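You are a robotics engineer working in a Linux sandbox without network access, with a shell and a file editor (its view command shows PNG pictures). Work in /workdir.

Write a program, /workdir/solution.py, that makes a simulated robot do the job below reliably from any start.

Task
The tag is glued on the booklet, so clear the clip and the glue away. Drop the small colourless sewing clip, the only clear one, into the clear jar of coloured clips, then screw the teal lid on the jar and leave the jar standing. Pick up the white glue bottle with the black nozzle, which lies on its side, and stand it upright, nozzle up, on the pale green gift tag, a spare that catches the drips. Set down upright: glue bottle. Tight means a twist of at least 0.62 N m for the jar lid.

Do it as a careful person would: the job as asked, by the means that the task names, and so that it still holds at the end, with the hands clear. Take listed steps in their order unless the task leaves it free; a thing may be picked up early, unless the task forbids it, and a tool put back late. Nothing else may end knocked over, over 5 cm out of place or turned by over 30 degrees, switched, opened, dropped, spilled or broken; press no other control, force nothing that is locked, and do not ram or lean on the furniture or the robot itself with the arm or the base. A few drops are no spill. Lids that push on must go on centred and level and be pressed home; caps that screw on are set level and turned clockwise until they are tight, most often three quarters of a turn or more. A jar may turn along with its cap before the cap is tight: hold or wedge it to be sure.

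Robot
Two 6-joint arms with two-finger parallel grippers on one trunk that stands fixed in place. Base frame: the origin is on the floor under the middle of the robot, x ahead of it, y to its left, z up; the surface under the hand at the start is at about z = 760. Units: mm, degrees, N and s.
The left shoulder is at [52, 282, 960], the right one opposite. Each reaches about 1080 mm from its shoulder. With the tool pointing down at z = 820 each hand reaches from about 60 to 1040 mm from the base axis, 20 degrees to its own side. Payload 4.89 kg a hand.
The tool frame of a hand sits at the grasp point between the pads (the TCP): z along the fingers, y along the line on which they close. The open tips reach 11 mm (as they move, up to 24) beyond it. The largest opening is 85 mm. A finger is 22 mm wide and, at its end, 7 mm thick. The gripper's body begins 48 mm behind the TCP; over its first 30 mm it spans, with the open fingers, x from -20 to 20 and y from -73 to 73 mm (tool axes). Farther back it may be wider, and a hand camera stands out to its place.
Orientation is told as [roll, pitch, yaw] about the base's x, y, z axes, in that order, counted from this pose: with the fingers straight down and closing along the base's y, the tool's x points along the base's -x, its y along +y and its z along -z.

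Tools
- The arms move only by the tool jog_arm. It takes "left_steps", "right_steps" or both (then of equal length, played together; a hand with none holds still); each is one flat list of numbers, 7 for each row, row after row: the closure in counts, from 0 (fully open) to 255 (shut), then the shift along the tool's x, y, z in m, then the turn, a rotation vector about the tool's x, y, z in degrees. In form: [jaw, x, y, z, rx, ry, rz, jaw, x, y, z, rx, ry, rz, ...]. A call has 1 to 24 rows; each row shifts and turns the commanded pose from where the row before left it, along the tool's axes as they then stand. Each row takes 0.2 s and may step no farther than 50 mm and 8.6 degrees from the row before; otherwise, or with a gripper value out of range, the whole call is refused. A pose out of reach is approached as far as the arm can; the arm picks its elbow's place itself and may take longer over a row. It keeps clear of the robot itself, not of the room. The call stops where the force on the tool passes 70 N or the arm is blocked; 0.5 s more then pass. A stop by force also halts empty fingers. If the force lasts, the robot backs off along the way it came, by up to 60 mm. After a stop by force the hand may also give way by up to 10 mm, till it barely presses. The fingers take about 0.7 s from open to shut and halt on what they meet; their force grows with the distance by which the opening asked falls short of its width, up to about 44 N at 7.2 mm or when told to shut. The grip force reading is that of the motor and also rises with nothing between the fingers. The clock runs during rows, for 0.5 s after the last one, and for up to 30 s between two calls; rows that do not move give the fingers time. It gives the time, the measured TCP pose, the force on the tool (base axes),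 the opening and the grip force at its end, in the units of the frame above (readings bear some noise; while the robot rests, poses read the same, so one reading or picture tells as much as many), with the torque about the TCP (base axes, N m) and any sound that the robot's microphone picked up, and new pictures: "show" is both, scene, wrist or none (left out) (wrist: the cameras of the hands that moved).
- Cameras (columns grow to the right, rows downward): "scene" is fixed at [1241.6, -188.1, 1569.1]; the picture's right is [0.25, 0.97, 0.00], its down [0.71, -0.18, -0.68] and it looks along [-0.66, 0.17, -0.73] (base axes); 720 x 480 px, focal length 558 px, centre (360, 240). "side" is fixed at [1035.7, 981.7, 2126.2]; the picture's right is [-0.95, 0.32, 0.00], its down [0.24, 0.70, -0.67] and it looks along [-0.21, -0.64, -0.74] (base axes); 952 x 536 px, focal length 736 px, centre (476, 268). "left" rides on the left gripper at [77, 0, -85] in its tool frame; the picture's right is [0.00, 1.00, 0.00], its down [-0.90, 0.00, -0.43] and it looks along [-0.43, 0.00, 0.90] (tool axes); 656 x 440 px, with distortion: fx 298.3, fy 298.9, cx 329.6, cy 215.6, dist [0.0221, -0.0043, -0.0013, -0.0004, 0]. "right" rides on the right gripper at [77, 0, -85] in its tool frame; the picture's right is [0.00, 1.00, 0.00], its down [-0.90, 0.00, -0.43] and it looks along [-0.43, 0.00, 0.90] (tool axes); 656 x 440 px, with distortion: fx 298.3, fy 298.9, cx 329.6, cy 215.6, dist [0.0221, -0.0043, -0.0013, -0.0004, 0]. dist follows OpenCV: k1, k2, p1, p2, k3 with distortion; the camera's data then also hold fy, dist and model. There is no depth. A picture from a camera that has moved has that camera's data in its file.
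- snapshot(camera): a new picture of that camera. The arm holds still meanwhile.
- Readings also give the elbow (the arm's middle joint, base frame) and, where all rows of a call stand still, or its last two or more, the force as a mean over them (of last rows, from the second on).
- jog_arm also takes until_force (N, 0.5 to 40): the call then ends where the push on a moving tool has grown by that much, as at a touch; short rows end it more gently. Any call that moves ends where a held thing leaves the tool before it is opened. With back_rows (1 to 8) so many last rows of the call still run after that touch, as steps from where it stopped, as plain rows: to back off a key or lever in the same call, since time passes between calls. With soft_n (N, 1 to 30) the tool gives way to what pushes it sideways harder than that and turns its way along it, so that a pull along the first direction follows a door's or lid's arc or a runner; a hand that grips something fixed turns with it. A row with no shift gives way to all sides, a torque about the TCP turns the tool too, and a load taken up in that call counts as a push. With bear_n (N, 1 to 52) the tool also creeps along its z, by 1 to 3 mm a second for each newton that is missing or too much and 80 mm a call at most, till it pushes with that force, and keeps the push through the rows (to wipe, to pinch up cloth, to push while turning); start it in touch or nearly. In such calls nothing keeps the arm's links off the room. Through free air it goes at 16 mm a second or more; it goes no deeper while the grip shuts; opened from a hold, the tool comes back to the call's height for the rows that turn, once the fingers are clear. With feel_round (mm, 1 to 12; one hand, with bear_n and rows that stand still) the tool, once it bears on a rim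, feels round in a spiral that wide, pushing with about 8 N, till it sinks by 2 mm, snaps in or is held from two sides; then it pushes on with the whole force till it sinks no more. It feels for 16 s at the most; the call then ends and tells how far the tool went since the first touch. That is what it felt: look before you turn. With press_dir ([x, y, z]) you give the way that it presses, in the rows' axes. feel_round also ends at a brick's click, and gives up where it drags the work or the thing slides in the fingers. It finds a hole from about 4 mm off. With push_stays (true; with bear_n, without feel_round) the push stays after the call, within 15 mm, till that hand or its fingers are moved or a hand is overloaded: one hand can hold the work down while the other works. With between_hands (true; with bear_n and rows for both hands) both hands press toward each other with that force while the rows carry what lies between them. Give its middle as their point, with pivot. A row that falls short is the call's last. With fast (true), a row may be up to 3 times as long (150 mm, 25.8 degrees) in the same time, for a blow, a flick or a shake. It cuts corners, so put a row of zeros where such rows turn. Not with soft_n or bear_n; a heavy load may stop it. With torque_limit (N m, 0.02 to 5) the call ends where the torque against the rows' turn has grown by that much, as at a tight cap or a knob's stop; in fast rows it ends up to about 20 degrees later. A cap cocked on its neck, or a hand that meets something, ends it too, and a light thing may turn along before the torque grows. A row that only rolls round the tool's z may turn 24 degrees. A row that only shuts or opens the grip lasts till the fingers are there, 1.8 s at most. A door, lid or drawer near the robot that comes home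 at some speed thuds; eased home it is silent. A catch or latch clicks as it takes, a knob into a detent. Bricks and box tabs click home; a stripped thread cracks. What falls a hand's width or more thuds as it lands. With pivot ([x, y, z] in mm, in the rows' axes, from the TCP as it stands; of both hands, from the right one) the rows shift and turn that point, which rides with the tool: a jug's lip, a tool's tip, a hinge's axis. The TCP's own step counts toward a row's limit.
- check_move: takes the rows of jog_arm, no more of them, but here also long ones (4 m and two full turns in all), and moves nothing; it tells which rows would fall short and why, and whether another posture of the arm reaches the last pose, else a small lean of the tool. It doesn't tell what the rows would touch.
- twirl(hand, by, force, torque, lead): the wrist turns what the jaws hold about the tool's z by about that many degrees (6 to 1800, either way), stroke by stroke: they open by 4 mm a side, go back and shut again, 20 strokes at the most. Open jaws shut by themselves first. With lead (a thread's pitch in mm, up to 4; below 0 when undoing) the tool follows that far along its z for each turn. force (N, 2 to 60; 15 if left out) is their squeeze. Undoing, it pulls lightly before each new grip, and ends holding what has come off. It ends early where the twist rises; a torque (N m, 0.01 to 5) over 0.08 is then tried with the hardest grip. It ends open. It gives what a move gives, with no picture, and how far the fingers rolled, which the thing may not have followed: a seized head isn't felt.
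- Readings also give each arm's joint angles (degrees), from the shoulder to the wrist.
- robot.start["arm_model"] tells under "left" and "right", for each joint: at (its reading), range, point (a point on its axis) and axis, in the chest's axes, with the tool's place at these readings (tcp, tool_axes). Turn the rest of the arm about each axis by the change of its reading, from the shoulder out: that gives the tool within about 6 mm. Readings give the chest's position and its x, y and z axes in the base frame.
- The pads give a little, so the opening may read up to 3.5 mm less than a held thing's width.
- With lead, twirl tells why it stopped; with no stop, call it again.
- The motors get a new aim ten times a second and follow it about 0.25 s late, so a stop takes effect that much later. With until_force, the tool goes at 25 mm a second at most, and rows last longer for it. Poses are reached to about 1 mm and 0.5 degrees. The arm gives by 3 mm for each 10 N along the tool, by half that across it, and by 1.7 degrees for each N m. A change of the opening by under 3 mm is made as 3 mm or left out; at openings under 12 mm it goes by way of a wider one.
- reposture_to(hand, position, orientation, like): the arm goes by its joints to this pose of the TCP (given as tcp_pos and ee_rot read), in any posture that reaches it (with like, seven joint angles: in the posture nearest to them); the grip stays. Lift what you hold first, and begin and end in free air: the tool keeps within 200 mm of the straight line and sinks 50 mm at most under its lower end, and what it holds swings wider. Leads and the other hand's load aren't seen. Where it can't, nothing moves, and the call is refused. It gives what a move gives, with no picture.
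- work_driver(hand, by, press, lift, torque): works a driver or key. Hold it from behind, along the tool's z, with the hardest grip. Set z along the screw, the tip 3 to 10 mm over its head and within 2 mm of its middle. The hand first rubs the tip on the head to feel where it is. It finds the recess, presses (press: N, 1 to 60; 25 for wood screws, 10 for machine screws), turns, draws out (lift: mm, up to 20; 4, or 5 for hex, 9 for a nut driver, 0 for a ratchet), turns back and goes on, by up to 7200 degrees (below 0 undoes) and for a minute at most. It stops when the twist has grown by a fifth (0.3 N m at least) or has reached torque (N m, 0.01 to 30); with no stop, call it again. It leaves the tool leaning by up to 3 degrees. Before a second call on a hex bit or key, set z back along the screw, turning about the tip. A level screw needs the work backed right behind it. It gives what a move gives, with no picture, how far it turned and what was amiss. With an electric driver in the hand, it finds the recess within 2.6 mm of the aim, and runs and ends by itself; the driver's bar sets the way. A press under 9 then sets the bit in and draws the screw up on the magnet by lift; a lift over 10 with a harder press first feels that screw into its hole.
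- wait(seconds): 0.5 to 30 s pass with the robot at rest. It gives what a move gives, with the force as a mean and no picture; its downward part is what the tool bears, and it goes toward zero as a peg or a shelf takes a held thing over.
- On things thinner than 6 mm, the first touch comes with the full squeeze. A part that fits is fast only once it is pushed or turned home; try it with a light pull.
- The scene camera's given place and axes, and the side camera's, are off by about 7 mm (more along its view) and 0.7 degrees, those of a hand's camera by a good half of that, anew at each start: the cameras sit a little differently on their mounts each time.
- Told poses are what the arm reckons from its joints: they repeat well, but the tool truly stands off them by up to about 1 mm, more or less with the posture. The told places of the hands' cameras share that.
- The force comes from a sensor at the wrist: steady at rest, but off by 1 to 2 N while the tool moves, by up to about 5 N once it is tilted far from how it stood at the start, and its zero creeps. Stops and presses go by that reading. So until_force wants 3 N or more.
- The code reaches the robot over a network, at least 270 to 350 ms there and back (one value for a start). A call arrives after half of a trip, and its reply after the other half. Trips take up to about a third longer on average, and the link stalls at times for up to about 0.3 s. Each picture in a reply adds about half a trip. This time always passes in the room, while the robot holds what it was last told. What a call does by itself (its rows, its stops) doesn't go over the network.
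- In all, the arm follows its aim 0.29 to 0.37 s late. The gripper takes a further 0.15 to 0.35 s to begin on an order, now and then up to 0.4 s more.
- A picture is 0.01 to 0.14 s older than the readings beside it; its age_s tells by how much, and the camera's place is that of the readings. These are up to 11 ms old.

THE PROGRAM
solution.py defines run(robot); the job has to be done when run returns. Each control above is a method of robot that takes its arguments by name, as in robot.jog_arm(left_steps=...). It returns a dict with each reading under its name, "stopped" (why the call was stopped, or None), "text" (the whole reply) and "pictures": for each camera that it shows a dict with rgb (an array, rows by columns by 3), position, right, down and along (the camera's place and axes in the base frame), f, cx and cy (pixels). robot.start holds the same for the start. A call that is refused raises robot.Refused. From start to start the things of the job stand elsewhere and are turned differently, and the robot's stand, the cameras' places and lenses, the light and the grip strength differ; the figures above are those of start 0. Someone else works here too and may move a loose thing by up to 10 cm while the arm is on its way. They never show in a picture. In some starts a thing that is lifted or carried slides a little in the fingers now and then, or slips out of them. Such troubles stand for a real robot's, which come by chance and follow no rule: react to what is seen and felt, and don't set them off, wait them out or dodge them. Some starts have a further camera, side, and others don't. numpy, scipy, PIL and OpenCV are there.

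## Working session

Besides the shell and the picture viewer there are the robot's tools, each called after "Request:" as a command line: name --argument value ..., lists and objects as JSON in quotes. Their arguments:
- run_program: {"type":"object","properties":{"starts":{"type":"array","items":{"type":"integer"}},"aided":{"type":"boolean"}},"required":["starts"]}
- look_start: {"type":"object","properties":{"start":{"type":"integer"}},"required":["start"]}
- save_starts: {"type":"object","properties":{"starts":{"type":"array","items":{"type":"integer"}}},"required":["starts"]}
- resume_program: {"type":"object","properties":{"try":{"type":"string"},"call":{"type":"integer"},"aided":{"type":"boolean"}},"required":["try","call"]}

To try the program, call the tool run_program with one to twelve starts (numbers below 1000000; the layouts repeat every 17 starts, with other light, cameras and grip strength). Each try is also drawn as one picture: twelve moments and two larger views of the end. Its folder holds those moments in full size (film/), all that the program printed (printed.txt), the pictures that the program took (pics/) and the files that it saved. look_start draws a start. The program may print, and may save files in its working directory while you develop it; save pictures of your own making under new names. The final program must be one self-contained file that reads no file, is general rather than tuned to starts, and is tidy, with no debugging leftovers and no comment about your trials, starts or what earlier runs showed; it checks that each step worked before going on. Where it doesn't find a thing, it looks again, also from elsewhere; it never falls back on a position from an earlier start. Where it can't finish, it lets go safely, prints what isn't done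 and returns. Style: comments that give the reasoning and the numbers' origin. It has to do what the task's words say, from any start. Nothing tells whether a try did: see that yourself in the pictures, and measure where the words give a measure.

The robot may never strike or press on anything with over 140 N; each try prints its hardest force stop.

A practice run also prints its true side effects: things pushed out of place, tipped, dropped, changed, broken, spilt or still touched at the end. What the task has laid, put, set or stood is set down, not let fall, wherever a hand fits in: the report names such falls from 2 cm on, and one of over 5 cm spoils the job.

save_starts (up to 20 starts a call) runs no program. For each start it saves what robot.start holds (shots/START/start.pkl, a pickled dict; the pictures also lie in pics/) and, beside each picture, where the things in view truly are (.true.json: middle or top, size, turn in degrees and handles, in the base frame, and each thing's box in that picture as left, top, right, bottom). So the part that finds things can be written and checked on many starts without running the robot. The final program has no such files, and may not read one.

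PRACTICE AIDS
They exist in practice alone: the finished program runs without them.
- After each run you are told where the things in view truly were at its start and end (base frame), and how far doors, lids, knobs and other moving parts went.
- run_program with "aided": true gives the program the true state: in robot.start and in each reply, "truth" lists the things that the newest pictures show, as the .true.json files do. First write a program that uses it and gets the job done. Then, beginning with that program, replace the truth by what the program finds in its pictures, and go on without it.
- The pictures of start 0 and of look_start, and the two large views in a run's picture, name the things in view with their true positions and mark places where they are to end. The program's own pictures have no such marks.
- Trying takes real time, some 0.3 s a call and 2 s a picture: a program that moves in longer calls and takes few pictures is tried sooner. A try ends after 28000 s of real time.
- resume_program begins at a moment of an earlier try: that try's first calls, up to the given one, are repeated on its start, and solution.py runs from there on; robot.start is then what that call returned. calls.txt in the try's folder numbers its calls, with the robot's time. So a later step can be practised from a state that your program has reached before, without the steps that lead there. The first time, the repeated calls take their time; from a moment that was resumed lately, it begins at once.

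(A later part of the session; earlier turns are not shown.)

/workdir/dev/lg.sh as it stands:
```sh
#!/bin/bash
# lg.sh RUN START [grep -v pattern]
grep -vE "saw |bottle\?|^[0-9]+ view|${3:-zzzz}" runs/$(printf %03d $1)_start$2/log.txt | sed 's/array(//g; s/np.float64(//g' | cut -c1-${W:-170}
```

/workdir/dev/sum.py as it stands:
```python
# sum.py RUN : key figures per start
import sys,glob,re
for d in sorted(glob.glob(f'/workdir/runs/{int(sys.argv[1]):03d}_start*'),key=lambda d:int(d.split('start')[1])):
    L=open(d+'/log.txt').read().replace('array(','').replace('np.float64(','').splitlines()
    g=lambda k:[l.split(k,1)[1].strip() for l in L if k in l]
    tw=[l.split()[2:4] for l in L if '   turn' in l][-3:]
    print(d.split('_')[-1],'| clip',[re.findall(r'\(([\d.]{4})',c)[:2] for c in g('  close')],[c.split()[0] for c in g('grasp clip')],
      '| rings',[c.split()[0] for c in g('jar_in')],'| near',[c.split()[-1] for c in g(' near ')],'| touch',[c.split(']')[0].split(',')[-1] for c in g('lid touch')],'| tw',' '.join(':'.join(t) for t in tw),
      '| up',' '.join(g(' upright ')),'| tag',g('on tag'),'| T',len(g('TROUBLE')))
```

Request:
run_program --starts '[50,52,56,57,58,59,60,61,62,63,64,65]'

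```text
start 50: the program ran to its end; ended at 355 s after 202 calls; force stops 0; side effects: none; picture: runs/035_start50/film.png
truly, at the start (base frame, mm): sewing clip middle [850.0, 24.0, 765.0], turned -112.0 degrees; clip jar middle [750.0, 30.0, 793.0], turned -90.0 degrees; glue bottle middle [951.0, 14.0, 782.0], turned 146.0 degrees; plain gift tag middle [657.0, -307.0, 760.0], turned -39.0 degrees; tag end middle [640.0, -328.0, 760.0], turned to 0.0 degrees (shut 0.0, open 80.0); jar lid middle [750.0, 160.0, 766.0], turned -90.0 degrees; clip jaw middle [749.0, 26.0, 789.0], turned to -0.0 degrees (shut 0.0, open 32.0); sewing clip middle [752.0, 28.0, 789.0], turned -90.0 degrees; clip jaw middle [752.0, 22.0, 779.0], turned to -0.0 degrees (shut 0.0, open 32.0); sewing clip middle [750.0, 25.0, 779.0], turned 0.0 degrees; sewing clip middle [750.0, 38.0, 779.0], turned 0.0 degrees; clip jaw middle [737.0, 28.0, 769.0], turned to -0.0 degrees (shut 0.0, open 32.0); clip jaw middle [752.0, 35.0, 779.0], turned to -0.0 degrees (shut 0.0, open 32.0); sewing clip middle [739.0, 30.0, 769.0], turned -90.0 degrees; clip jaw middle [751.0, 32.0, 769.0], turned to -0.0 degrees (shut 0.0, open 32.0); clip jaw middle [762.0, 28.0, 769.0], turned to -0.0 degrees (shut 0.0, open 32.0)
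truly, at the end (base frame, mm): sewing clip middle [735.0, 20.0, 776.0], turned 125.0 degrees; clip jar middle [750.0, 30.0, 793.0], turned -89.0 degrees; glue bottle middle [652.0, -313.0, 835.0], turned 150.0 degrees; plain gift tag middle [657.0, -307.0, 760.0], turned -39.0 degrees
truly, parts that move: tag end turns from 0 (shut) to 80 (open) degrees: 0 at the start, -0.1 to 0.1 on the way, 0.1 at the end; clip jaw turns from 0 (shut) to 32 (open) degrees: -0 at the start, -0 to -0 on the way, -0 at the end; clip jaw turns from 0 (shut) to 32 (open) degrees: -0 at the start, -0 to -0 on the way, -0 at the end; clip jaw turns from 0 (shut) to 32 (open) degrees: -0 at the start, -0 to -0 on the way, -0 at the end; clip jaw turns from 0 (shut) to 32 (open) degrees: -0 at the start, -0 to -0 on the way, -0 at the end; clip jaw turns from 0 (shut) to 32 (open) degrees: -0 at the start, -0 to -0 on the way, -0 at the end; clip jaw turns from 0 (shut) to 32 (open) degrees: -0 at the start, -0 to -0 on the way, -0 at the end; tin lid turns from 0 (shut) to 115 (open) degrees: -0 at the start, -0 to -0 on the way, -0 at the end
Done.

start 52: the program ran to its end; ended at 354 s after 206 calls; force stops 0; side effects: none; picture: runs/035_start52/film.png
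truly, at the start (base frame, mm): sewing clip middle [849.0, -7.0, 765.0], turned -61.0 degrees; clip jar middle [750.0, 30.0, 793.0], turned -90.0 degrees; glue bottle middle [951.0, 14.0, 782.0], turned 146.0 degrees; plain gift tag middle [566.0, -57.0, 760.0], turned -105.0 degrees; jar lid middle [750.0, 160.0, 766.0], turned -90.0 degrees; tag end middle [540.0, -50.0, 760.0], turned to 0.0 degrees (shut 0.0, open 80.0); clip jaw middle [749.0, 26.0, 789.0], turned to -0.0 degrees (shut 0.0, open 32.0); sewing clip middle [750.0, 38.0, 779.0], turned 0.0 degrees; sewing clip middle [752.0, 28.0, 789.0], turned -90.0 degrees
truly, at the end (base frame, mm): sewing clip middle [736.0, 34.0, 790.0], turned 157.0 degrees; clip jar middle [751.0, 30.0, 793.0], turned -89.0 degrees; glue bottle middle [557.0, -55.0, 835.0], turned 150.0 degrees; plain gift tag middle [566.0, -57.0, 760.0], turned -105.0 degrees
truly, parts that move: tag end turns from 0 (shut) to 80 (open) degrees: 0 at the start, 0 to 0.2 on the way, 0 at the end; clip jaw turns from 0 (shut) to 32 (open) degrees: -0 at the start, -0 to -0 on the way, -0 at the end; clip jaw turns from 0 (shut) to 32 (open) degrees: -0 at the start, -0 to -0 on the way, -0 at the end; clip jaw turns from 0 (shut) to 32 (open) degrees: -0 at the start, -0 to -0 on the way, -0 at the end; clip jaw turns from 0 (shut) to 32 (open) degrees: -0 at the start, -0 to -0 on the way, -0 at the end; clip jaw turns from 0 (shut) to 32 (open) degrees: -0 at the start, -0 to -0 on the way, -0 at the end; clip jaw turns from 0 (shut) to 32 (open) degrees: -0 at the start, -0 to -0 on the way, -0 at the end; clip jaw turns from 0 (shut) to 32 (open) degrees: -0 at the start, -0 to -0 on the way, -0 at the end
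Done.

start 56: the program ran to its end; ended at 387 s after 207 calls; force stops 0; side effects: none; picture: runs/035_start56/film.png
truly, at the start (base frame, mm): sewing clip middle [875.0, 169.0, 765.0], turned -66.0 degrees; clip jar middle [700.0, 80.0, 793.0], turned -90.0 degrees; glue bottle middle [901.0, 64.0, 782.0], turned 146.0 degrees; plain gift tag middle [648.0, -372.0, 760.0], turned -98.0 degrees; tag end middle [621.0, -369.0, 760.0], turned to 0.0 degrees (shut 0.0, open 80.0); jar lid middle [700.0, 210.0, 766.0], turned -90.0 degrees; clip jaw middle [699.0, 76.0, 789.0], turned to -0.0 degrees (shut 0.0, open 32.0)
truly, at the end (base frame, mm): clip jar middle [700.0, 81.0, 793.0], turned -90.0 degrees; glue bottle middle [640.0, -371.0, 835.0], turned 150.0 degrees; plain gift tag middle [648.0, -372.0, 760.0], turned -98.0 degrees
truly, parts that move: tag end turns from 0 (shut) to 80 (open) degrees: 0 at the start, 0 to 0.1 on the way, 0.1 at the end; clip jaw turns from 0 (shut) to 32 (open) degrees: -0 at the start, -0 to -0 on the way, -0 at the end; clip jaw turns from 0 (shut) to 32 (open) degrees: -0 at the start, -0 to -0 on the way, -0 at the end; clip jaw turns from 0 (shut) to 32 (open) degrees: -0 at the start, -0 to -0 on the way, -0 at the end; clip jaw turns from 0 (shut) to 32 (open) degrees: -0 at the start, -0 to -0 on the way, -0 at the end; clip jaw turns from 0 (shut) to 32 (open) degrees: -0 at the start, -0 to -0 on the way, -0 at the end; clip jaw turns from 0 (shut) to 32 (open) degrees: -0 at the start, -0 to -0 on the way, -0 at the end; clip jaw turns from 0 (shut) to 32 (open) degrees: -0 at the start, -0 to -0 on the way, -0 at the end
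Done.

start 57: the program ran to its end; ended at 366 s after 208 calls; force stops 0; side effects: none; picture: runs/035_start57/film.png
truly, at the start (base frame, mm): sewing clip middle [846.0, 102.0, 765.0], turned 72.0 degrees; clip jar middle [750.0, -20.0, 793.0], turned -90.0 degrees; glue bottle middle [951.0, -36.0, 782.0], turned 146.0 degrees; plain gift tag middle [613.0, -11.0, 760.0], turned -29.0 degrees; jar lid middle [750.0, 110.0, 766.0], turned -90.0 degrees; tag end middle [600.0, -34.0, 760.0], turned to 0.0 degrees (shut 0.0, open 80.0); clip jaw middle [847.0, 104.0, 767.0], turned to -0.0 degrees (shut 0.0, open 32.0); plain gift tag middle [860.0, 412.0, 760.0], turned 38.0 degrees; sewing clip middle [750.0, -12.0, 779.0], turned 0.0 degrees; tag end middle [876.0, 390.0, 760.0], turned to 0.0 degrees (shut 0.0, open 80.0); sewing clip middle [752.0, -22.0, 789.0], turned -90.0 degrees; clip jaw middle [749.0, -24.0, 789.0], turned to -0.0 degrees (shut 0.0, open 32.0); clip jaw middle [752.0, -15.0, 779.0], turned to -0.0 degrees (shut 0.0, open 32.0); sewing clip middle [750.0, -25.0, 779.0], turned 0.0 degrees; sewing clip middle [739.0, -20.0, 769.0], turned -90.0 degrees; clip jaw middle [737.0, -22.0, 769.0], turned to -0.0 degrees (shut 0.0, open 32.0)
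truly, at the end (base frame, mm): sewing clip middle [736.0, -17.0, 792.0], turned 170.0 degrees; clip jar middle [750.0, -20.0, 793.0], turned -89.0 degrees; glue bottle middle [609.0, -19.0, 835.0], turned 150.0 degrees; plain gift tag middle [613.0, -11.0, 760.0], turned -29.0 degrees
truly, parts that move: tag end turns from 0 (shut) to 80 (open) degrees: 0 at the start, 0 to 0 on the way, 0 at the end; clip jaw turns from 0 (shut) to 32 (open) degrees: -0 at the start, -0 to -0 on the way, -0 at the end; tag end turns from 0 (shut) to 80 (open) degrees: 0 at the start, 0 to 0 on the way, 0 at the end; clip jaw turns from 0 (shut) to 32 (open) degrees: -0 at the start, -0 to -0 on the way, -0 at the end; clip jaw turns from 0 (shut) to 32 (open) degrees: -0 at the start, -0 to -0 on the way, -0 at the end; clip jaw turns from 0 (shut) to 32 (open) degrees: -0 at the start, -0 to -0 on the way, -0 at the end; tag end turns from 0 (shut) to 80 (open) degrees: 0 at the start, -0.1 to 0.1 on the way, 0.1 at the end; clip jaw turns from 0 (shut) to 32 (open) degrees: -0 at the start, -0 to -0 on the way, -0 at the end
Done.

start 58: the program ran to its end; ended at 349 s after 201 calls; force stops 0; side effects: none; picture: runs/035_start58/film.png
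truly, at the start (base frame, mm): sewing clip middle [917.0, -86.0, 765.0], turned -5.0 degrees; clip jar middle [750.0, 30.0, 793.0], turned -90.0 degrees; glue bottle middle [951.0, 14.0, 782.0], turned 146.0 degrees; plain gift tag middle [624.0, -316.0, 760.0], turned 12.0 degrees; tag end middle [630.0, -342.0, 760.0], turned to 0.0 degrees (shut 0.0, open 80.0); jar lid middle [750.0, 160.0, 766.0], turned -90.0 degrees; clip jaw middle [749.0, 26.0, 789.0], turned to -0.0 degrees (shut 0.0, open 32.0)
truly, at the end (base frame, mm): sewing clip middle [733.0, 32.0, 769.0], turned 104.0 degrees; clip jar middle [750.0, 30.0, 793.0], turned -89.0 degrees; glue bottle middle [624.0, -327.0, 835.0], turned 150.0 degrees; plain gift tag middle [624.0, -316.0, 760.0], turned 12.0 degrees
truly, parts that move: tag end turns from 0 (shut) to 80 (open) degrees: 0 at the start, 0 to 0.2 on the way, 0 at the end; clip jaw turns from 0 (shut) to 32 (open) degrees: -0 at the start, -0 to -0 on the way, -0 at the end; clip jaw turns from 0 (shut) to 32 (open) degrees: -0 at the start, -0 to -0 on the way, -0 at the end; clip jaw turns from 0 (shut) to 32 (open) degrees: -0 at the start, -0 to -0 on the way, -0 at the end; clip jaw turns from 0 (shut) to 32 (open) degrees: -0 at the start, -0 to -0 on the way, -0 at the end; clip jaw turns from 0 (shut) to 32 (open) degrees: -0 at the start, -0 to -0 on the way, -0 at the end; clip jaw turns from 0 (shut) to 32 (open) degrees: -0 at the start, -0 to -0 on the way, -0 at the end; clip jaw turns from 0 (shut) to 32 (open) degrees: -0 at the start, -0 to -0 on the way, -0 at the end
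Done.

start 59: the program ran to its end; ended at 373 s after 205 calls; force stops 0; side effects: none; picture: runs/035_start59/film.png
truly, at the start (base frame, mm): sewing clip middle [866.0, 163.0, 765.0], turned 31.0 degrees; clip jar middle [700.0, 30.0, 793.0], turned -90.0 degrees; glue bottle middle [901.0, 14.0, 782.0], turned 146.0 degrees; plain gift tag middle [635.0, -296.0, 760.0], turned 159.0 degrees; tag end middle [645.0, -271.0, 760.0], turned to 0.0 degrees (shut 0.0, open 80.0); jar lid middle [700.0, 160.0, 766.0], turned -90.0 degrees; pear card middle [875.0, -218.0, 776.0], turned 23.0 degrees; offcut card middle [879.0, -271.0, 760.0], turned 19.0 degrees; ruler middle [916.0, -321.0, 762.0], turned -33.0 degrees; bone folder middle [886.0, -161.0, 765.0], turned -174.0 degrees; rubber stamp middle [800.0, -560.0, 792.0], turned -80.0 degrees; punch pliers middle [963.0, -247.0, 775.0], turned 22.0 degrees; sewing clip middle [700.0, 38.0, 779.0], turned 0.0 degrees; sewing clip middle [702.0, 28.0, 789.0], turned -90.0 degrees; plain gift tag middle [810.0, 462.0, 760.0], turned 38.0 degrees; clip jaw middle [699.0, 26.0, 789.0], turned to -0.0 degrees (shut 0.0, open 32.0)
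truly, at the end (base frame, mm): sewing clip middle [688.0, 35.0, 788.0], turned 128.0 degrees; clip jar middle [700.0, 30.0, 793.0], turned -89.0 degrees; glue bottle middle [637.0, -290.0, 835.0], turned 150.0 degrees; plain gift tag middle [635.0, -296.0, 760.0], turned 159.0 degrees
truly, parts that move: tag end turns from 0 (shut) to 80 (open) degrees: 0 at the start, -0.2 to 0.2 on the way, 0.2 at the end; clip jaw turns from 0 (shut) to 32 (open) degrees: -0 at the start, -0 to -0 on the way, -0 at the end; clip jaw turns from 0 (shut) to 32 (open) degrees: -0 at the start, -0 to -0 on the way, -0 at the end; clip jaw turns from 0 (shut) to 32 (open) degrees: -0 at the start, -0 to -0 on the way, -0 at the end; clip jaw turns from 0 (shut) to 32 (open) degrees: -0 at the start, -0 to -0 on the way, -0 at the end; clip jaw turns from 0 (shut) to 32 (open) degrees: -0 at the start, -0 to -0 on the way, -0 at the end; clip jaw turns from 0 (shut) to 32 (open) degrees: -0 at the start, -0 to -0 on the way, -0 at the end; clip jaw turns from 0 (shut) to 32 (open) degrees: -0 at the start, -0 to -0 on the way, -0 at the end
Done.

start 60: the program ran to its end; ended at 382 s after 208 calls; force stops 0; side effects: none; picture: runs/035_start60/film.png
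truly, at the start (base frame, mm): sewing clip middle [904.0, 140.0, 765.0], turned -155.0 degrees; clip jar middle [750.0, 30.0, 793.0], turned -90.0 degrees; glue bottle middle [951.0, 14.0, 782.0], turned 146.0 degrees; plain gift tag middle [602.0, -14.0, 760.0], turned 109.0 degrees; plain gift tag middle [860.0, 462.0, 760.0], turned 38.0 degrees; tag end middle [876.0, 440.0, 760.0], turned to 0.0 degrees (shut 0.0, open 80.0); jar lid middle [750.0, 160.0, 766.0], turned -90.0 degrees; album page middle [875.0, 565.0, 760.0], turned -73.0 degrees; garden photo middle [955.0, 385.0, 760.0], turned -109.0 degrees; tin lid middle [951.0, 242.0, 774.0], turned to -0.0 degrees (shut 0.0, open 115.0); tag end middle [628.0, -5.0, 760.0], turned to 0.0 degrees (shut 0.0, open 80.0); eyelet tin middle [951.0, 242.0, 767.0], turned -127.0 degrees; beach photo middle [970.0, 475.0, 760.0], turned -66.0 degrees; clip jaw middle [902.0, 139.0, 767.0], turned to -0.0 degrees (shut 0.0, open 32.0); sewing clip middle [750.0, 38.0, 779.0], turned 0.0 degrees; clip jaw middle [749.0, 26.0, 789.0], turned to -0.0 degrees (shut 0.0, open 32.0)
truly, at the end (base frame, mm): sewing clip middle [733.0, 27.0, 778.0], turned -166.0 degrees; clip jar middle [750.0, 30.0, 793.0], turned -89.0 degrees; glue bottle middle [612.0, -9.0, 835.0], turned 150.0 degrees; plain gift tag middle [602.0, -14.0, 760.0], turned 109.0 degrees
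truly, parts that move: tag end turns from 0 (shut) to 80 (open) degrees: 0 at the start, 0 to 0 on the way, 0 at the end; tin lid turns from 0 (shut) to 115 (open) degrees: -0 at the start, -0 to -0 on the way, -0 at the end; tag end turns from 0 (shut) to 80 (open) degrees: 0 at the start, 0 to 0 on the way, 0 at the end; clip jaw turns from 0 (shut) to 32 (open) degrees: -0 at the start, -0 to -0 on the way, -0 at the end; clip jaw turns from 0 (shut) to 32 (open) degrees: -0 at the start, -0 to -0 on the way, -0 at the end; tag end turns from 0 (shut) to 80 (open) degrees: 0 at the start, 0 to 0.2 on the way, 0 at the end; clip jaw turns from 0 (shut) to 32 (open) degrees: -0 at the start, -0 to -0 on the way, -0 at the end; clip jaw turns from 0 (shut) to 32 (open) degrees: -0 at the start, -0 to -0 on the way, -0 at the end
Done.

start 61: the program ran to its end; ended at 454 s after 244 calls; force stops 0; side effects: none; picture: runs/035_start61/film.png
truly, at the start (base frame, mm): sewing clip middle [863.0, 113.0, 765.0], turned -33.0 degrees; clip jar middle [750.0, 80.0, 793.0], turned -90.0 degrees; glue bottle middle [951.0, 64.0, 782.0], turned 146.0 degrees; plain gift tag middle [618.0, -7.0, 760.0], turned -71.0 degrees; jar lid middle [750.0, 210.0, 766.0], turned -90.0 degrees; plain gift tag middle [860.0, 512.0, 760.0], turned 38.0 degrees; tag end middle [876.0, 491.0, 760.0], turned to 0.0 degrees (shut 0.0, open 80.0); sewing clip middle [750.0, 88.0, 779.0], turned 0.0 degrees; sewing clip middle [752.0, 79.0, 789.0], turned -90.0 degrees; clip jaw middle [749.0, 77.0, 789.0], turned to -0.0 degrees (shut 0.0, open 32.0); clip jaw middle [752.0, 85.0, 779.0], turned to -0.0 degrees (shut 0.0, open 32.0); tag end middle [592.0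, -16.0, 760.0], turned to 0.0 degrees (shut 0.0, open 80.0); sewing clip middle [750.0, 75.0, 779.0], turned 0.0 degrees; sewing clip middle [739.0, 80.0, 769.0], turned -90.0 degrees; clip jaw middle [737.0, 78.0, 769.0], turned to -0.0 degrees (shut 0.0, open 32.0); clip jaw middle [752.0, 72.0, 779.0], turned to -0.0 degrees (shut 0.0, open 32.0)
truly, at the end (base frame, mm): sewing clip middle [741.0, 81.0, 786.0], turned 13.0 degrees; clip jar middle [750.0, 81.0, 793.0], turned -90.0 degrees; glue bottle middle [609.0, -12.0, 835.0], turned 150.0 degrees; plain gift tag middle [618.0, -7.0, 760.0], turned -71.0 degrees
truly, parts that move: tag end turns from 0 (shut) to 80 (open) degrees: 0 at the start, 0 to 0 on the way, 0 at the end; clip jaw turns from 0 (shut) to 32 (open) degrees: -0 at the start, -0 to -0 on the way, -0 at the end; clip jaw turns from 0 (shut) to 32 (open) degrees: -0 at the start, -0 to -0 on the way, -0 at the end; tag end turns from 0 (shut) to 80 (open) degrees: 0 at the start, 0 to 0 on the way, 0 at the end; clip jaw turns from 0 (shut) to 32 (open) degrees: -0 at the start, -0 to -0 on the way, -0 at the end; clip jaw turns from 0 (shut) to 32 (open) degrees: -0 at the start, -0 to -0 on the way, -0 at the end; tag end turns from 0 (shut) to 80 (open) degrees: 0 at the start, 0 to 0.2 on the way, 0 at the end; tin lid turns from 0 (shut) to 115 (open) degrees: -0 at the start, -0 to -0 on the way, -0 at the end
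Could not stand the glue bottle on the green tag: the right arm was stopped in row 10 (right hand): the held thing left the tool; the commanded pose is now the measured one.
Done.

start 62: the program ran to its end; ended at 380 s after 207 calls; force stops 0; side effects: none; picture: runs/035_start62/film.png
truly, at the start (base frame, mm): sewing clip middle [862.0, 205.0, 765.0], turned -73.0 degrees; clip jar middle [750.0, 30.0, 793.0], turned -90.0 degrees; glue bottle middle [951.0, 14.0, 782.0], turned 146.0 degrees; plain gift tag middle [571.0, -294.0, 760.0], turned 47.0 degrees; plain gift tag middle [860.0, 462.0, 760.0], turned 38.0 degrees; tag end middle [591.0, -312.0, 760.0], turned to 0.0 degrees (shut 0.0, open 80.0); tag end middle [876.0, 440.0, 760.0], turned to 0.0 degrees (shut 0.0, open 80.0); jar lid middle [750.0, 160.0, 766.0], turned -90.0 degrees; clip jaw middle [863.0, 203.0, 767.0], turned to -0.0 degrees (shut 0.0, open 32.0); album page middle [875.0, 565.0, 760.0], turned -73.0 degrees; garden photo middle [955.0, 385.0, 760.0], turned -109.0 degrees; tin lid middle [951.0, 242.0, 774.0], turned to -0.0 degrees (shut 0.0, open 115.0); eyelet tin middle [951.0, 242.0, 767.0], turned -127.0 degrees; beach photo middle [970.0, 475.0, 760.0], turned -66.0 degrees; clip jaw middle [749.0, 26.0, 789.0], turned to -0.0 degrees (shut 0.0, open 32.0); sewing clip middle [752.0, 28.0, 789.0], turned -90.0 degrees
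truly, at the end (base frame, mm): sewing clip middle [742.0, 33.0, 785.0], turned -4.0 degrees; clip jar middle [750.0, 30.0, 793.0], turned -89.0 degrees; glue bottle middle [577.0, -300.0, 835.0], turned 150.0 degrees; plain gift tag middle [571.0, -294.0, 760.0], turned 47.0 degrees
truly, parts that move: tag end turns from 0 (shut) to 80 (open) degrees: 0 at the start, 0 to 0 on the way, 0 at the end; tag end turns from 0 (shut) to 80 (open) degrees: 0 at the start, 0 to 0 on the way, 0 at the end; clip jaw turns from 0 (shut) to 32 (open) degrees: -0 at the start, -0 to -0 on the way, -0 at the end; tin lid turns from 0 (shut) to 115 (open) degrees: -0 at the start, -0 to -0 on the way, -0 at the end; clip jaw turns from 0 (shut) to 32 (open) degrees: -0 at the start, -0 to -0 on the way, -0 at the end; tag end turns from 0 (shut) to 80 (open) degrees: 0 at the start, 0 to 0.2 on the way, 0 at the end; clip jaw turns from 0 (shut) to 32 (open) degrees: -0 at the start, -0 to -0 on the way, -0 at the end; clip jaw turns from 0 (shut) to 32 (open) degrees: -0 at the start, -0 to -0 on the way, -0 at the end
Done.

start 63: the program ran to its end; ended at 359 s after 203 calls; force stops 0; side effects: none; picture: runs/035_start63/film.png
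truly, at the start (base frame, mm): sewing clip middle [871.0, 45.0, 765.0], turned -96.0 degrees; clip jar middle [750.0, 30.0, 793.0], turned -90.0 degrees; glue bottle middle [951.0, 14.0, 782.0], turned 146.0 degrees; plain gift tag middle [589.0, -91.0, 760.0], turned -4.0 degrees; tag end middle [587.0, -118.0, 760.0], turned to 0.0 degrees (shut 0.0, open 80.0); jar lid middle [750.0, 160.0, 766.0], turned -90.0 degrees; clip jaw middle [749.0, 26.0, 789.0], turned to -0.0 degrees (shut 0.0, open 32.0); sewing clip middle [752.0, 28.0, 789.0], turned -90.0 degrees; sewing clip middle [750.0, 38.0, 779.0], turned 0.0 degrees; clip jaw middle [752.0, 35.0, 779.0], turned to -0.0 degrees (shut 0.0, open 32.0); clip jaw middle [737.0, 28.0, 769.0], turned to -0.0 degrees (shut 0.0, open 32.0); sewing clip middle [739.0, 30.0, 769.0], turned -90.0 degrees; clip jaw middle [752.0, 22.0, 779.0], turned to -0.0 degrees (shut 0.0, open 32.0)
truly, at the end (base frame, mm): sewing clip middle [733.0, 29.0, 777.0], turned 175.0 degrees; clip jar middle [750.0, 30.0, 793.0], turned -89.0 degrees; glue bottle middle [588.0, -100.0, 835.0], turned 150.0 degrees; plain gift tag middle [589.0, -91.0, 760.0], turned -4.0 degrees
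truly, parts that move: tag end turns from 0 (shut) to 80 (open) degrees: 0 at the start, 0 to 0.2 on the way, 0.1 at the end; clip jaw turns from 0 (shut) to 32 (open) degrees: -0 at the start, -0 to -0 on the way, -0 at the end; clip jaw turns from 0 (shut) to 32 (open) degrees: -0 at the start, -0 to -0 on the way, -0 at the end; clip jaw turns from 0 (shut) to 32 (open) degrees: -0 at the start, -0 to -0 on the way, -0 at the end; clip jaw turns from 0 (shut) to 32 (open) degrees: -0 at the start, -0 to -0 on the way, -0 at the end; clip jaw turns from 0 (shut) to 32 (open) degrees: -0 at the start, -0 to -0 on the way, -0 at the end; tin lid turns from 0 (shut) to 115 (open) degrees: -0 at the start, -0 to -0 on the way, -0 at the end; clip jaw turns from 0 (shut) to 32 (open) degrees: 2 at the start, 2 to 2 on the way, 2 at the end
Done.

start 64: the program ran to its end; ended at 364 s after 204 calls; force stops 0; side effects: none; picture: runs/035_start64/film.png
truly, at the start (base frame, mm): sewing clip middle [911.0, 171.0, 765.0], turned -132.0 degrees; clip jar middle [800.0, 30.0, 793.0], turned -90.0 degrees; glue bottle middle [1001.0, 14.0, 782.0], turned 146.0 degrees; plain gift tag middle [774.0, -271.0, 760.0], turned 157.0 degrees; jar lid middle [800.0, 160.0, 766.0], turned -90.0 degrees; sewing clip middle [800.0, 38.0, 779.0], turned 0.0 degrees; sewing clip middle [802.0, 28.0, 789.0], turned -90.0 degrees; clip jaw middle [799.0, 26.0, 789.0], turned to -0.0 degrees (shut 0.0, open 32.0); clip jaw middle [802.0, 35.0, 779.0], turned to -0.0 degrees (shut 0.0, open 32.0); clip jaw middle [910.0, 169.0, 767.0], turned to -0.0 degrees (shut 0.0, open 32.0); sewing clip middle [800.0, 25.0, 779.0], turned 0.0 degrees; sewing clip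 middle [789.0, 30.0, 769.0], turned -90.0 degrees; clip jaw middle [787.0, 28.0, 769.0], turned to -0.0 degrees (shut 0.0, open 32.0); clip jaw middle [802.0, 22.0, 779.0], turned to -0.0 degrees (shut 0.0, open 32.0); plain gift tag middle [910.0, 462.0, 760.0], turned 38.0 degrees; tag end middle [926.0, 440.0, 760.0], turned to 0.0 degrees (shut 0.0, open 80.0)
truly, at the end (base frame, mm): sewing clip middle [804.0, 31.0, 797.0], turned 178.0 degrees; clip jar middle [801.0, 31.0, 793.0], turned -89.0 degrees; glue bottle middle [777.0, -263.0, 835.0], turned 150.0 degrees; plain gift tag middle [774.0, -271.0, 760.0], turned 157.0 degrees
truly, parts that move: clip jaw turns from 0 (shut) to 32 (open) degrees: -0 at the start, -0 to -0 on the way, -0 at the end; clip jaw turns from 0 (shut) to 32 (open) degrees: -0 at the start, -0 to -0 on the way, -0 at the end; clip jaw turns from 0 (shut) to 32 (open) degrees: -0 at the start, -0 to -0 on the way, -0 at the end; clip jaw turns from 0 (shut) to 32 (open) degrees: -0 at the start, -0 to -0 on the way, -0 at the end; clip jaw turns from 0 (shut) to 32 (open) degrees: -0 at the start, -0 to -0 on the way, -0 at the end; tag end turns from 0 (shut) to 80 (open) degrees: 0 at the start, 0 to 0.2 on the way, 0.1 at the end; clip jaw turns from 0 (shut) to 32 (open) degrees: 2 at the start, 2 to 2 on the way, 2 at the end; tin lid turns from 0 (shut) to 115 (open) degrees: -0 at the start, -0 to -0 on the way, -0 at the end
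Done.

start 65: the program ran to its end; ended at 410 s after 225 calls; force stops 0; side effects: none; picture: runs/035_start65/film.png
truly, at the start (base frame, mm): sewing clip middle [873.0, 229.0, 765.0], turned -128.0 degrees; clip jar middle [750.0, 30.0, 793.0], turned -90.0 degrees; glue bottle middle [951.0, 14.0, 782.0], turned 146.0 degrees; plain gift tag middle [593.0, -83.0, 760.0], turned 137.0 degrees; tag end middle [612.0, -63.0, 760.0], turned to 0.0 degrees (shut 0.0, open 80.0); clip jaw middle [749.0, 26.0, 789.0], turned to -0.0 degrees (shut 0.0, open 32.0); sewing clip middle [752.0, 28.0, 789.0], turned -90.0 degrees; clip jaw middle [752.0, 22.0, 779.0], turned to -0.0 degrees (shut 0.0, open 32.0); sewing clip middle [750.0, 25.0, 779.0], turned 0.0 degrees; clip jaw middle [737.0, 28.0, 769.0], turned to -0.0 degrees (shut 0.0, open 32.0); jar lid middle [750.0, 160.0, 766.0], turned -90.0 degrees; clip jaw middle [752.0, 35.0, 779.0], turned to -0.0 degrees (shut 0.0, open 32.0); sewing clip middle [750.0, 38.0, 779.0], turned 0.0 degrees; clip jaw middle [751.0, 32.0, 769.0], turned to -0.0 degrees (shut 0.0, open 32.0); clip jaw middle [762.0, 28.0, 769.0], turned to -0.0 degrees (shut 0.0, open 32.0); sewing clip middle [764.0, 30.0, 769.0], turned -90.0 degrees
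truly, at the end (base frame, mm): sewing clip middle [735.0, 21.0, 767.0], turned 120.0 degrees; clip jar middle [750.0, 30.0, 793.0], turned -88.0 degrees; glue bottle middle [600.0, -77.0, 835.0], turned 150.0 degrees; plain gift tag middle [593.0, -83.0, 760.0], turned 137.0 degrees
truly, parts that move: tag end turns from 0 (shut) to 80 (open) degrees: 0 at the start, -0.1 to 0 on the way, 0 at the end; clip jaw turns from 0 (shut) to 32 (open) degrees: -0 at the start, -0 to -0 on the way, -0 at the end; clip jaw turns from 0 (shut) to 32 (open) degrees: -0 at the start, -0 to -0 on the way, -0 at the end; clip jaw turns from 0 (shut) to 32 (open) degrees: -0 at the start, -0 to -0 on the way, -0 at the end; clip jaw turns from 0 (shut) to 32 (open) degrees: -0 at the start, -0 to -0 on the way, -0 at the end; clip jaw turns from 0 (shut) to 32 (open) degrees: -0 at the start, -0 to -0 on the way, -0 at the end; clip jaw turns from 0 (shut) to 32 (open) degrees: -0 at the start, -0 to -0 on the way, -0 at the end; clip jaw turns from 0 (shut) to 32 (open) degrees: -0 at the start, -0 to -0 on the way, -0 at the end
Could not drop the clear clip into the jar: the fingers shut to 0 mm, which is not the clip.
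Done.
```

```bash
cd /workdir && python3 dev/sum.py 35 | cut -c1-260; for a in "35 65" "34 49"; do echo == $a; dev/lg.sh $a 'turn|press' | sed '/plan /q' | cut -c1-170; done; echo == 61;  dev/lg.sh 35 61 'turn|press' | sed -n '/grasp bottle/,$p' | cut -c1-150
```

```text
start50 | clip [['1.14']] ['10.0'] | rings ['0.12', '0.079', '0.113', '0.024'] | near ['0.964', '1.0'] | touch [' -1.83'] | tw 260:0.69 262:0.77 264:0.86 | up [0.5, -4.25, -1.0] 0.654 0.941 [-0.75, 3.0, 2.0] 0.496 0.725 | tag ['[22, 29] 1.0 0.0'] | T 0
start52 | clip [['0.62']] ['10.0'] | rings ['0.123', '0.077', '0.116', '0.021'] | near ['1.0', '1.0'] | touch [' -1.73'] | tw 260:0.71 262:0.8 264:0.89 | up [0.0, -6.75, -1.5] 0.657 0.799 [0.75, 3.5, -1.25] 0.517 0.662 | tag ['[21, 29] 1.0 0.0'] | T 0
start56 | clip [['0.72']] ['10.1'] | rings ['0.128', '0.094', '0.115', '0.02'] | near ['0.977', '1.0'] | touch [' -1.72'] | tw 261:0.65 264:0.74 266:0.82 | up [0.0, -5.0, -1.75] 0.612 0.87 [-0.25, 4.25, -0.5] 0.516 0.707 | tag ['[20, 29] 1.0 0.0'] | T 0
start57 | clip [['0.67']] ['9.9'] | rings ['0.125', '0.098', '0.112', '0.015'] | near ['1.0', '1.0'] | touch [' -1.23'] | tw 260:0.68 262:0.77 264:0.89 | up [0.75, -11.25, 2.25] 0.646 0.778 [-0.25, 2.5, 2.25] 0.497 0.67 | tag ['[23, 29] 1.0 0.0'] | T 0
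start58 | clip [['0.75']] ['9.9'] | rings ['0.131', '0.089', '0.093', '0.022'] | near ['1.0', '1.0'] | touch [' -1.59'] | tw 255:0.59 261:0.73 263:0.82 | up [0.75, -5.5, 0.75] 0.636 0.854 [0.5, 5.5, 2.0] 0.53 0.728 | tag ['[22, 29] 1.0 0.0'] | T 0
start59 | clip [['0.86']] ['10.0'] | rings ['0.127', '0.097', '0.107', '0.018'] | near ['0.956', '1.0'] | touch [' -1.15'] | tw 263:0.74 265:0.8 267:0.89 | up [0.0, -4.5, 1.0] 0.787 0.895 [0.0, 4.5, 1.25] 0.624 0.747 | tag ['[22, 29] 1.0 0.0'] | T 0
start60 | clip [['0.90']] ['10.1'] | rings ['0.12', '0.078', '0.108', '0.015'] | near ['1.0', '1.0'] | touch [' -1.81'] | tw 261:0.66 263:0.79 265:0.87 | up [0.5, -8.25, -5.25] 0.636 0.741 [-0.25, 1.75, 0.0] 0.483 0.588 | tag ['[18, 29] 1.0 0.0'] | T 0
start61 | clip [['0.66']] ['9.9'] | rings ['0.123', '0.077', '0.097', '0.021'] | near ['1.0', '1.0'] | touch [' -2.32'] | tw 264:0.65 267:0.74 269:0.81 | up [0.25, -6.0, 1.75] 0.677 0.818 [-0.5, 4.75, 1.25] 0.563 0.707 | tag ['[23, 29] 1.0 0.0'] | T 1
start62 | clip [['0.63']] ['10.1'] | rings ['0.125', '0.087', '0.099', '0.017'] | near ['0.976', '1.0'] | touch [' -3.5'] | tw 259:0.65 262:0.74 264:0.84 | up [1.25, -4.75, -0.75] 0.553 0.842 [0.0, 3.75, 0.25] 0.521 0.685 | tag ['[21, 29] 1.0 0.0'] | T 0
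start63 | clip [['1.11']] ['9.9'] | rings ['0.128', '0.09', '0.107', '0.022'] | near ['1.0', '1.0'] | touch [' -1.66'] | tw 255:0.55 261:0.75 263:0.82 | up [0.25, -2.5, 1.75] 0.686 0.845 [-0.5, 4.0, 1.5] 0.551 0.723 | tag ['[23, 29] 1.0 0.0'] | T 0
start64 | clip [['1.25']] ['9.9'] | rings ['0.125', '0.087', '0.113', '0.02'] | near ['0.961', '1.0'] | touch [' -2.18'] | tw 261:0.71 263:0.77 265:0.87 | up [1.0, -4.75, -1.5] 0.771 0.921 [0.0, 3.0, 3.25] 0.647 0.704 | tag ['[19, 29] 1.0 0.0'] | T 0
start65 | clip [['0.93'], ['0.80'], ['0.88']] ['0.0', '10.0'] | rings ['0.125', '0.065', '0.106', '0.02'] | near ['1.0', '1.0'] | touch [' -0.15'] | tw 259:0.67 262:0.77 264:0.88 | up [-0.5, -3.0, 0.5] 0.746 0.846 [-0.5, 4.0, 0.0] 0.529 0.657 | tag ['[22, 29] 
== 35 65
26 mount left [72.6, -3.08, -81.0, -19.74, -19.92, 88.51]
34 miss [-2.3, -1.0, -2.1] [-0.3, 0.2, 0.1]
58 mount right [78.77, 1.95, -79.03, -19.72, -20.24, 88.09]
58 clip [872.89, 229.59, 766.0] 52.595 left [872.89, 229.59, 786.24] (22.0), [ 0. ,  0. , 24.6]), (0, 0.0, 22.0))
76   close [(0.937662732332864, [873.7, 229.5, 766. ]), 54.162352682097676)]
86 grasp clip 0.0 [874.3, 229.4, 787.1]
86 TROUBLE the fingers shut to 0 mm, which is not the clip
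94 clip [873.71, 229.55, 766.0] 54.162 left [873.71, 229.55, 786.24] (22.0), [ 0. ,  0. , 24.6]), (0, 0.0, 22.0))
105   close [(0.8019475512487356, [905.1, 171.3, 766. ]), 160.76933183331127)]
105 clip [905.11, 171.31, 766.0] 160.769 left [905.11, 171.31, 786.24] (22.0), [ 0. ,  0. , 24.6]), (0, 0.0, 22.0))
114   close [(0.8819983831818369, [904.8, 171.5, 766. ]), 158.9625053429652)]
125 grasp clip 10.0 [905.3, 171.3, 787.2]
132 over jar [750.02, 29.68, 760.0] [749.02, 30.28, 760.0]
137 at mouth [0.0, 0.4, 0.0] 0.079 [0.18, -0.18, 0.01]
149 plan right 110.0 -28.0
== 34 49
26 mount left [76.01, -0.2, -84.52, -20.14, -19.84, 88.4]
59 mount right [70.82, -0.13, -75.57, -20.31, -19.97, 88.37]
59 clip [920.42, 170.81, 766.0] 66.037 left [920.42, 170.81, 786.24] (22.0), [ 0. ,  0. , 24.6]), (0, 0.0, 22.0))
78   close [(1.5374213565827781, [920.5, 171.9, 766. ]), 70.55996376285624)]
89 grasp clip 0.0 [920.4, 171.3, 788.4]
89 TROUBLE the fingers shut to 0 mm, which is not the clip
98 clip [920.49, 171.86, 766.0] 70.56 left [920.49, 171.86, 786.24] (22.0), [ 0. ,  0. , 24.6]), (0, 0.0, 22.0))
107   close [(0.841714658795267, [945.6,  93.2, 766. ]), 27.552797369924328)]
107 clip [945.56, 93.23, 766.0] 27.553 left [944.79, 92.83, 788.61] (22.0), [10. ,  0. , 24.6]), (0, 0.0, 22.0))
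117   close [(1.2259152729980478, [947.2,  95.1, 766. ]), 28.30075418362745)]
128 grasp clip 10.0 [946.5, 95.0, 790.4]
135 over jar [799.8, 29.2, 760.0] [800.23, 30.35, 760.0]
140 at mouth [-0.6, 0.0, 0.0] 0.081 [-0.4, -0.6, 0.51]
153 plan right 110.0 -28.0
== 61
322 grasp bottle 36.4 [939.8, 43.7, 790.1]
325 TROUBLE the right arm was stopped in row 10 (right hand): the held thing left the tool; the commanded pose is now the measured one
373 lies at [-0.17000000178813934, -0.17000000178813934, -0.17000000178813934] [1.9900000095367432, 1.899999976158142, 2.1500000953674316]
381 lies at [-0.17000000178813934, -0.18000000715255737, -0.17000000178813934] [1.9299999475479126, 2.069999933242798, 2.190000057220459]
384 grasp bottle 36.4 [893.2, 27.4, 790.6]
393 set_down True [-0.1, -0.04, 3.67] [0.6, -0.8, -0.6] [0.03, 0.13, 0.12]
414 lies at [-0.17000000178813934, -0.17000000178813934, -0.1599999964237213] [1.6200000047683716, 1.5099999904632568, 1.440000057220459]
423 lies at [-0.17000000178813934, -0.1599999964237213, -0.1599999964237213] [1.5099999904632568, 1.4199999570846558, 1.4199999570846558]
426 grasp bottle 36.4 [681.8, -57.7, 790.5]
434 upright [0.25, -6.0, 1.75] 0.677 0.818
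434 bottle in hand ([612.3,  -4.7, 786. ]), [-0., -0.,  1.])) [609.73, -8.93, 760.0] [609.87, -10.12, 760.0]
439 set_down True [0.02, 0.05, 2.12] [0.7, -0.1, 0.7] [-0.01, 0.06, 0.09]
445 upright [-0.5, 4.75, 1.25] 0.563 0.707
445 on tag [23, 29] 1.0 0.0
```

View /workdir/runs/035_start56/film.png

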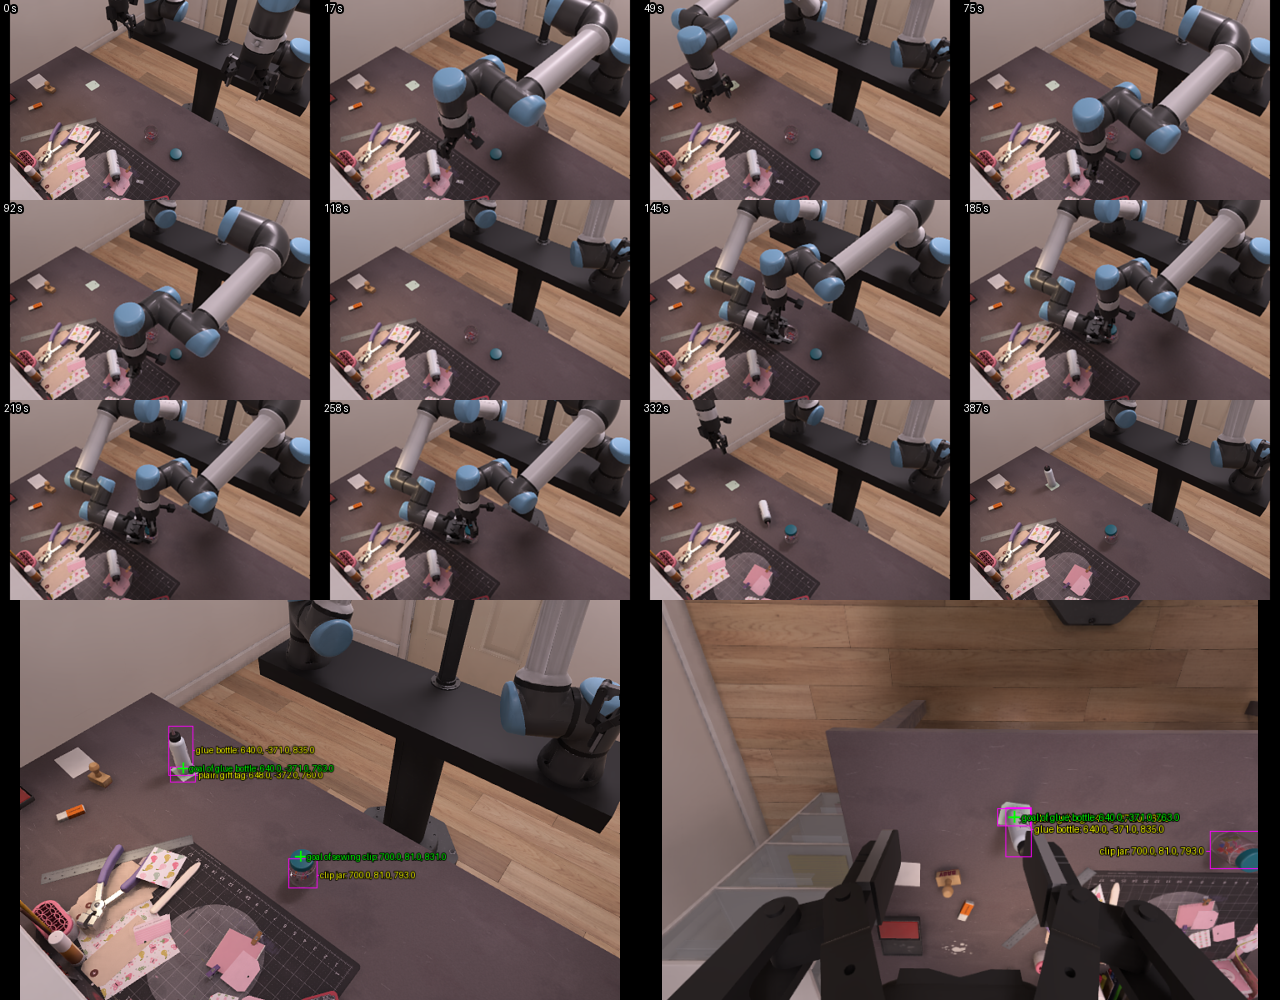

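```bash
cd /workdir && sed -n '120,200p' dev/dry.py; grep -nE 'view|mouth' runs/035_start56/log.txt | sed -n 9,14p | cut -c1-120
```

```text
            if n!='survey': w.phase=n
            return f(s)
        g.raw=f; setattr(Job,n,g)
    w.phase='survey'
dbg_view=dbg_mount=lambda *a:None
LIM={'link-link':25,'link-hand':25,'link-desk':8,'hand-desk':4,'hand-jar':1,'hand-lid':3,'hand-bottle':5,'link-jar':15,'link-bottle':15,'link-lid':15,'joint step':-25}
def one(seed):
    w=World(seed); patch(w); out=io.StringIO(); t0=time.time()
    with contextlib.redirect_stdout(sys.stdout if 'v' in sys.argv else out):
        try: run(w)
        except Exception as e:
            import traceback; print('CRASH',traceback.format_exc()[-400:])
    ok=w.in_jar and w.on_jar and w.T['lid'][1][2]>0.9 and w.turned>260 and apart(w.T['bottle'][0],w.T['tag'][0])<8 and w.T['bottle'][1][2]>0.99
    bad={k:v for k,v in w.worst.items() if v[0]<LIM[k]}
    return seed,ok,w.moved,round(w.t),round(time.time()-t0),bad,w.short[:3],out.getvalue().strip().split('\n'),w.worst
if __name__=='__main__':
    if 'v' in sys.argv: loud()
    seeds=[k for k in range(int(sys.argv[1]),int(sys.argv[2])) if len(sys.argv)<4 or sys.argv[3]=="v" or World(k).victim in sys.argv[3]]
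    R=list(map(one,seeds)) if len(seeds)==1 else multiprocessing.Pool().map(one,seeds,1)
    for r in R:
        if not r[1] or r[5] or r[6] or len(seeds)==1: print(*r[:7],sorted(set(l[l.find(':')+1:][:70] for l in r[7] if l!='Done.')) if not r[1] else '')
    print(sum(r[1] for r in R),'of',len(R),'ok; cpu max',max(r[4] for r in R)); print({k:min(r[8].get(k,(999,))[0] for r in R) for k in LIM})
88:78 view 9 left [875.7, 168.9, 841.7]
91:96 view 10 left [700.6, 79.9, 879.4]
93:102 view 11 left [700.2, 79.5, 853.5]
94:102 at mouth [-0.2, 0.0, 0.0] 0.083 [0.1, -0.18, -0.09]
95:110 view 12 left [723.0, 77.4, 937.7]
96:114 view 13 left [707.0, 76.6, 1015.6]
```

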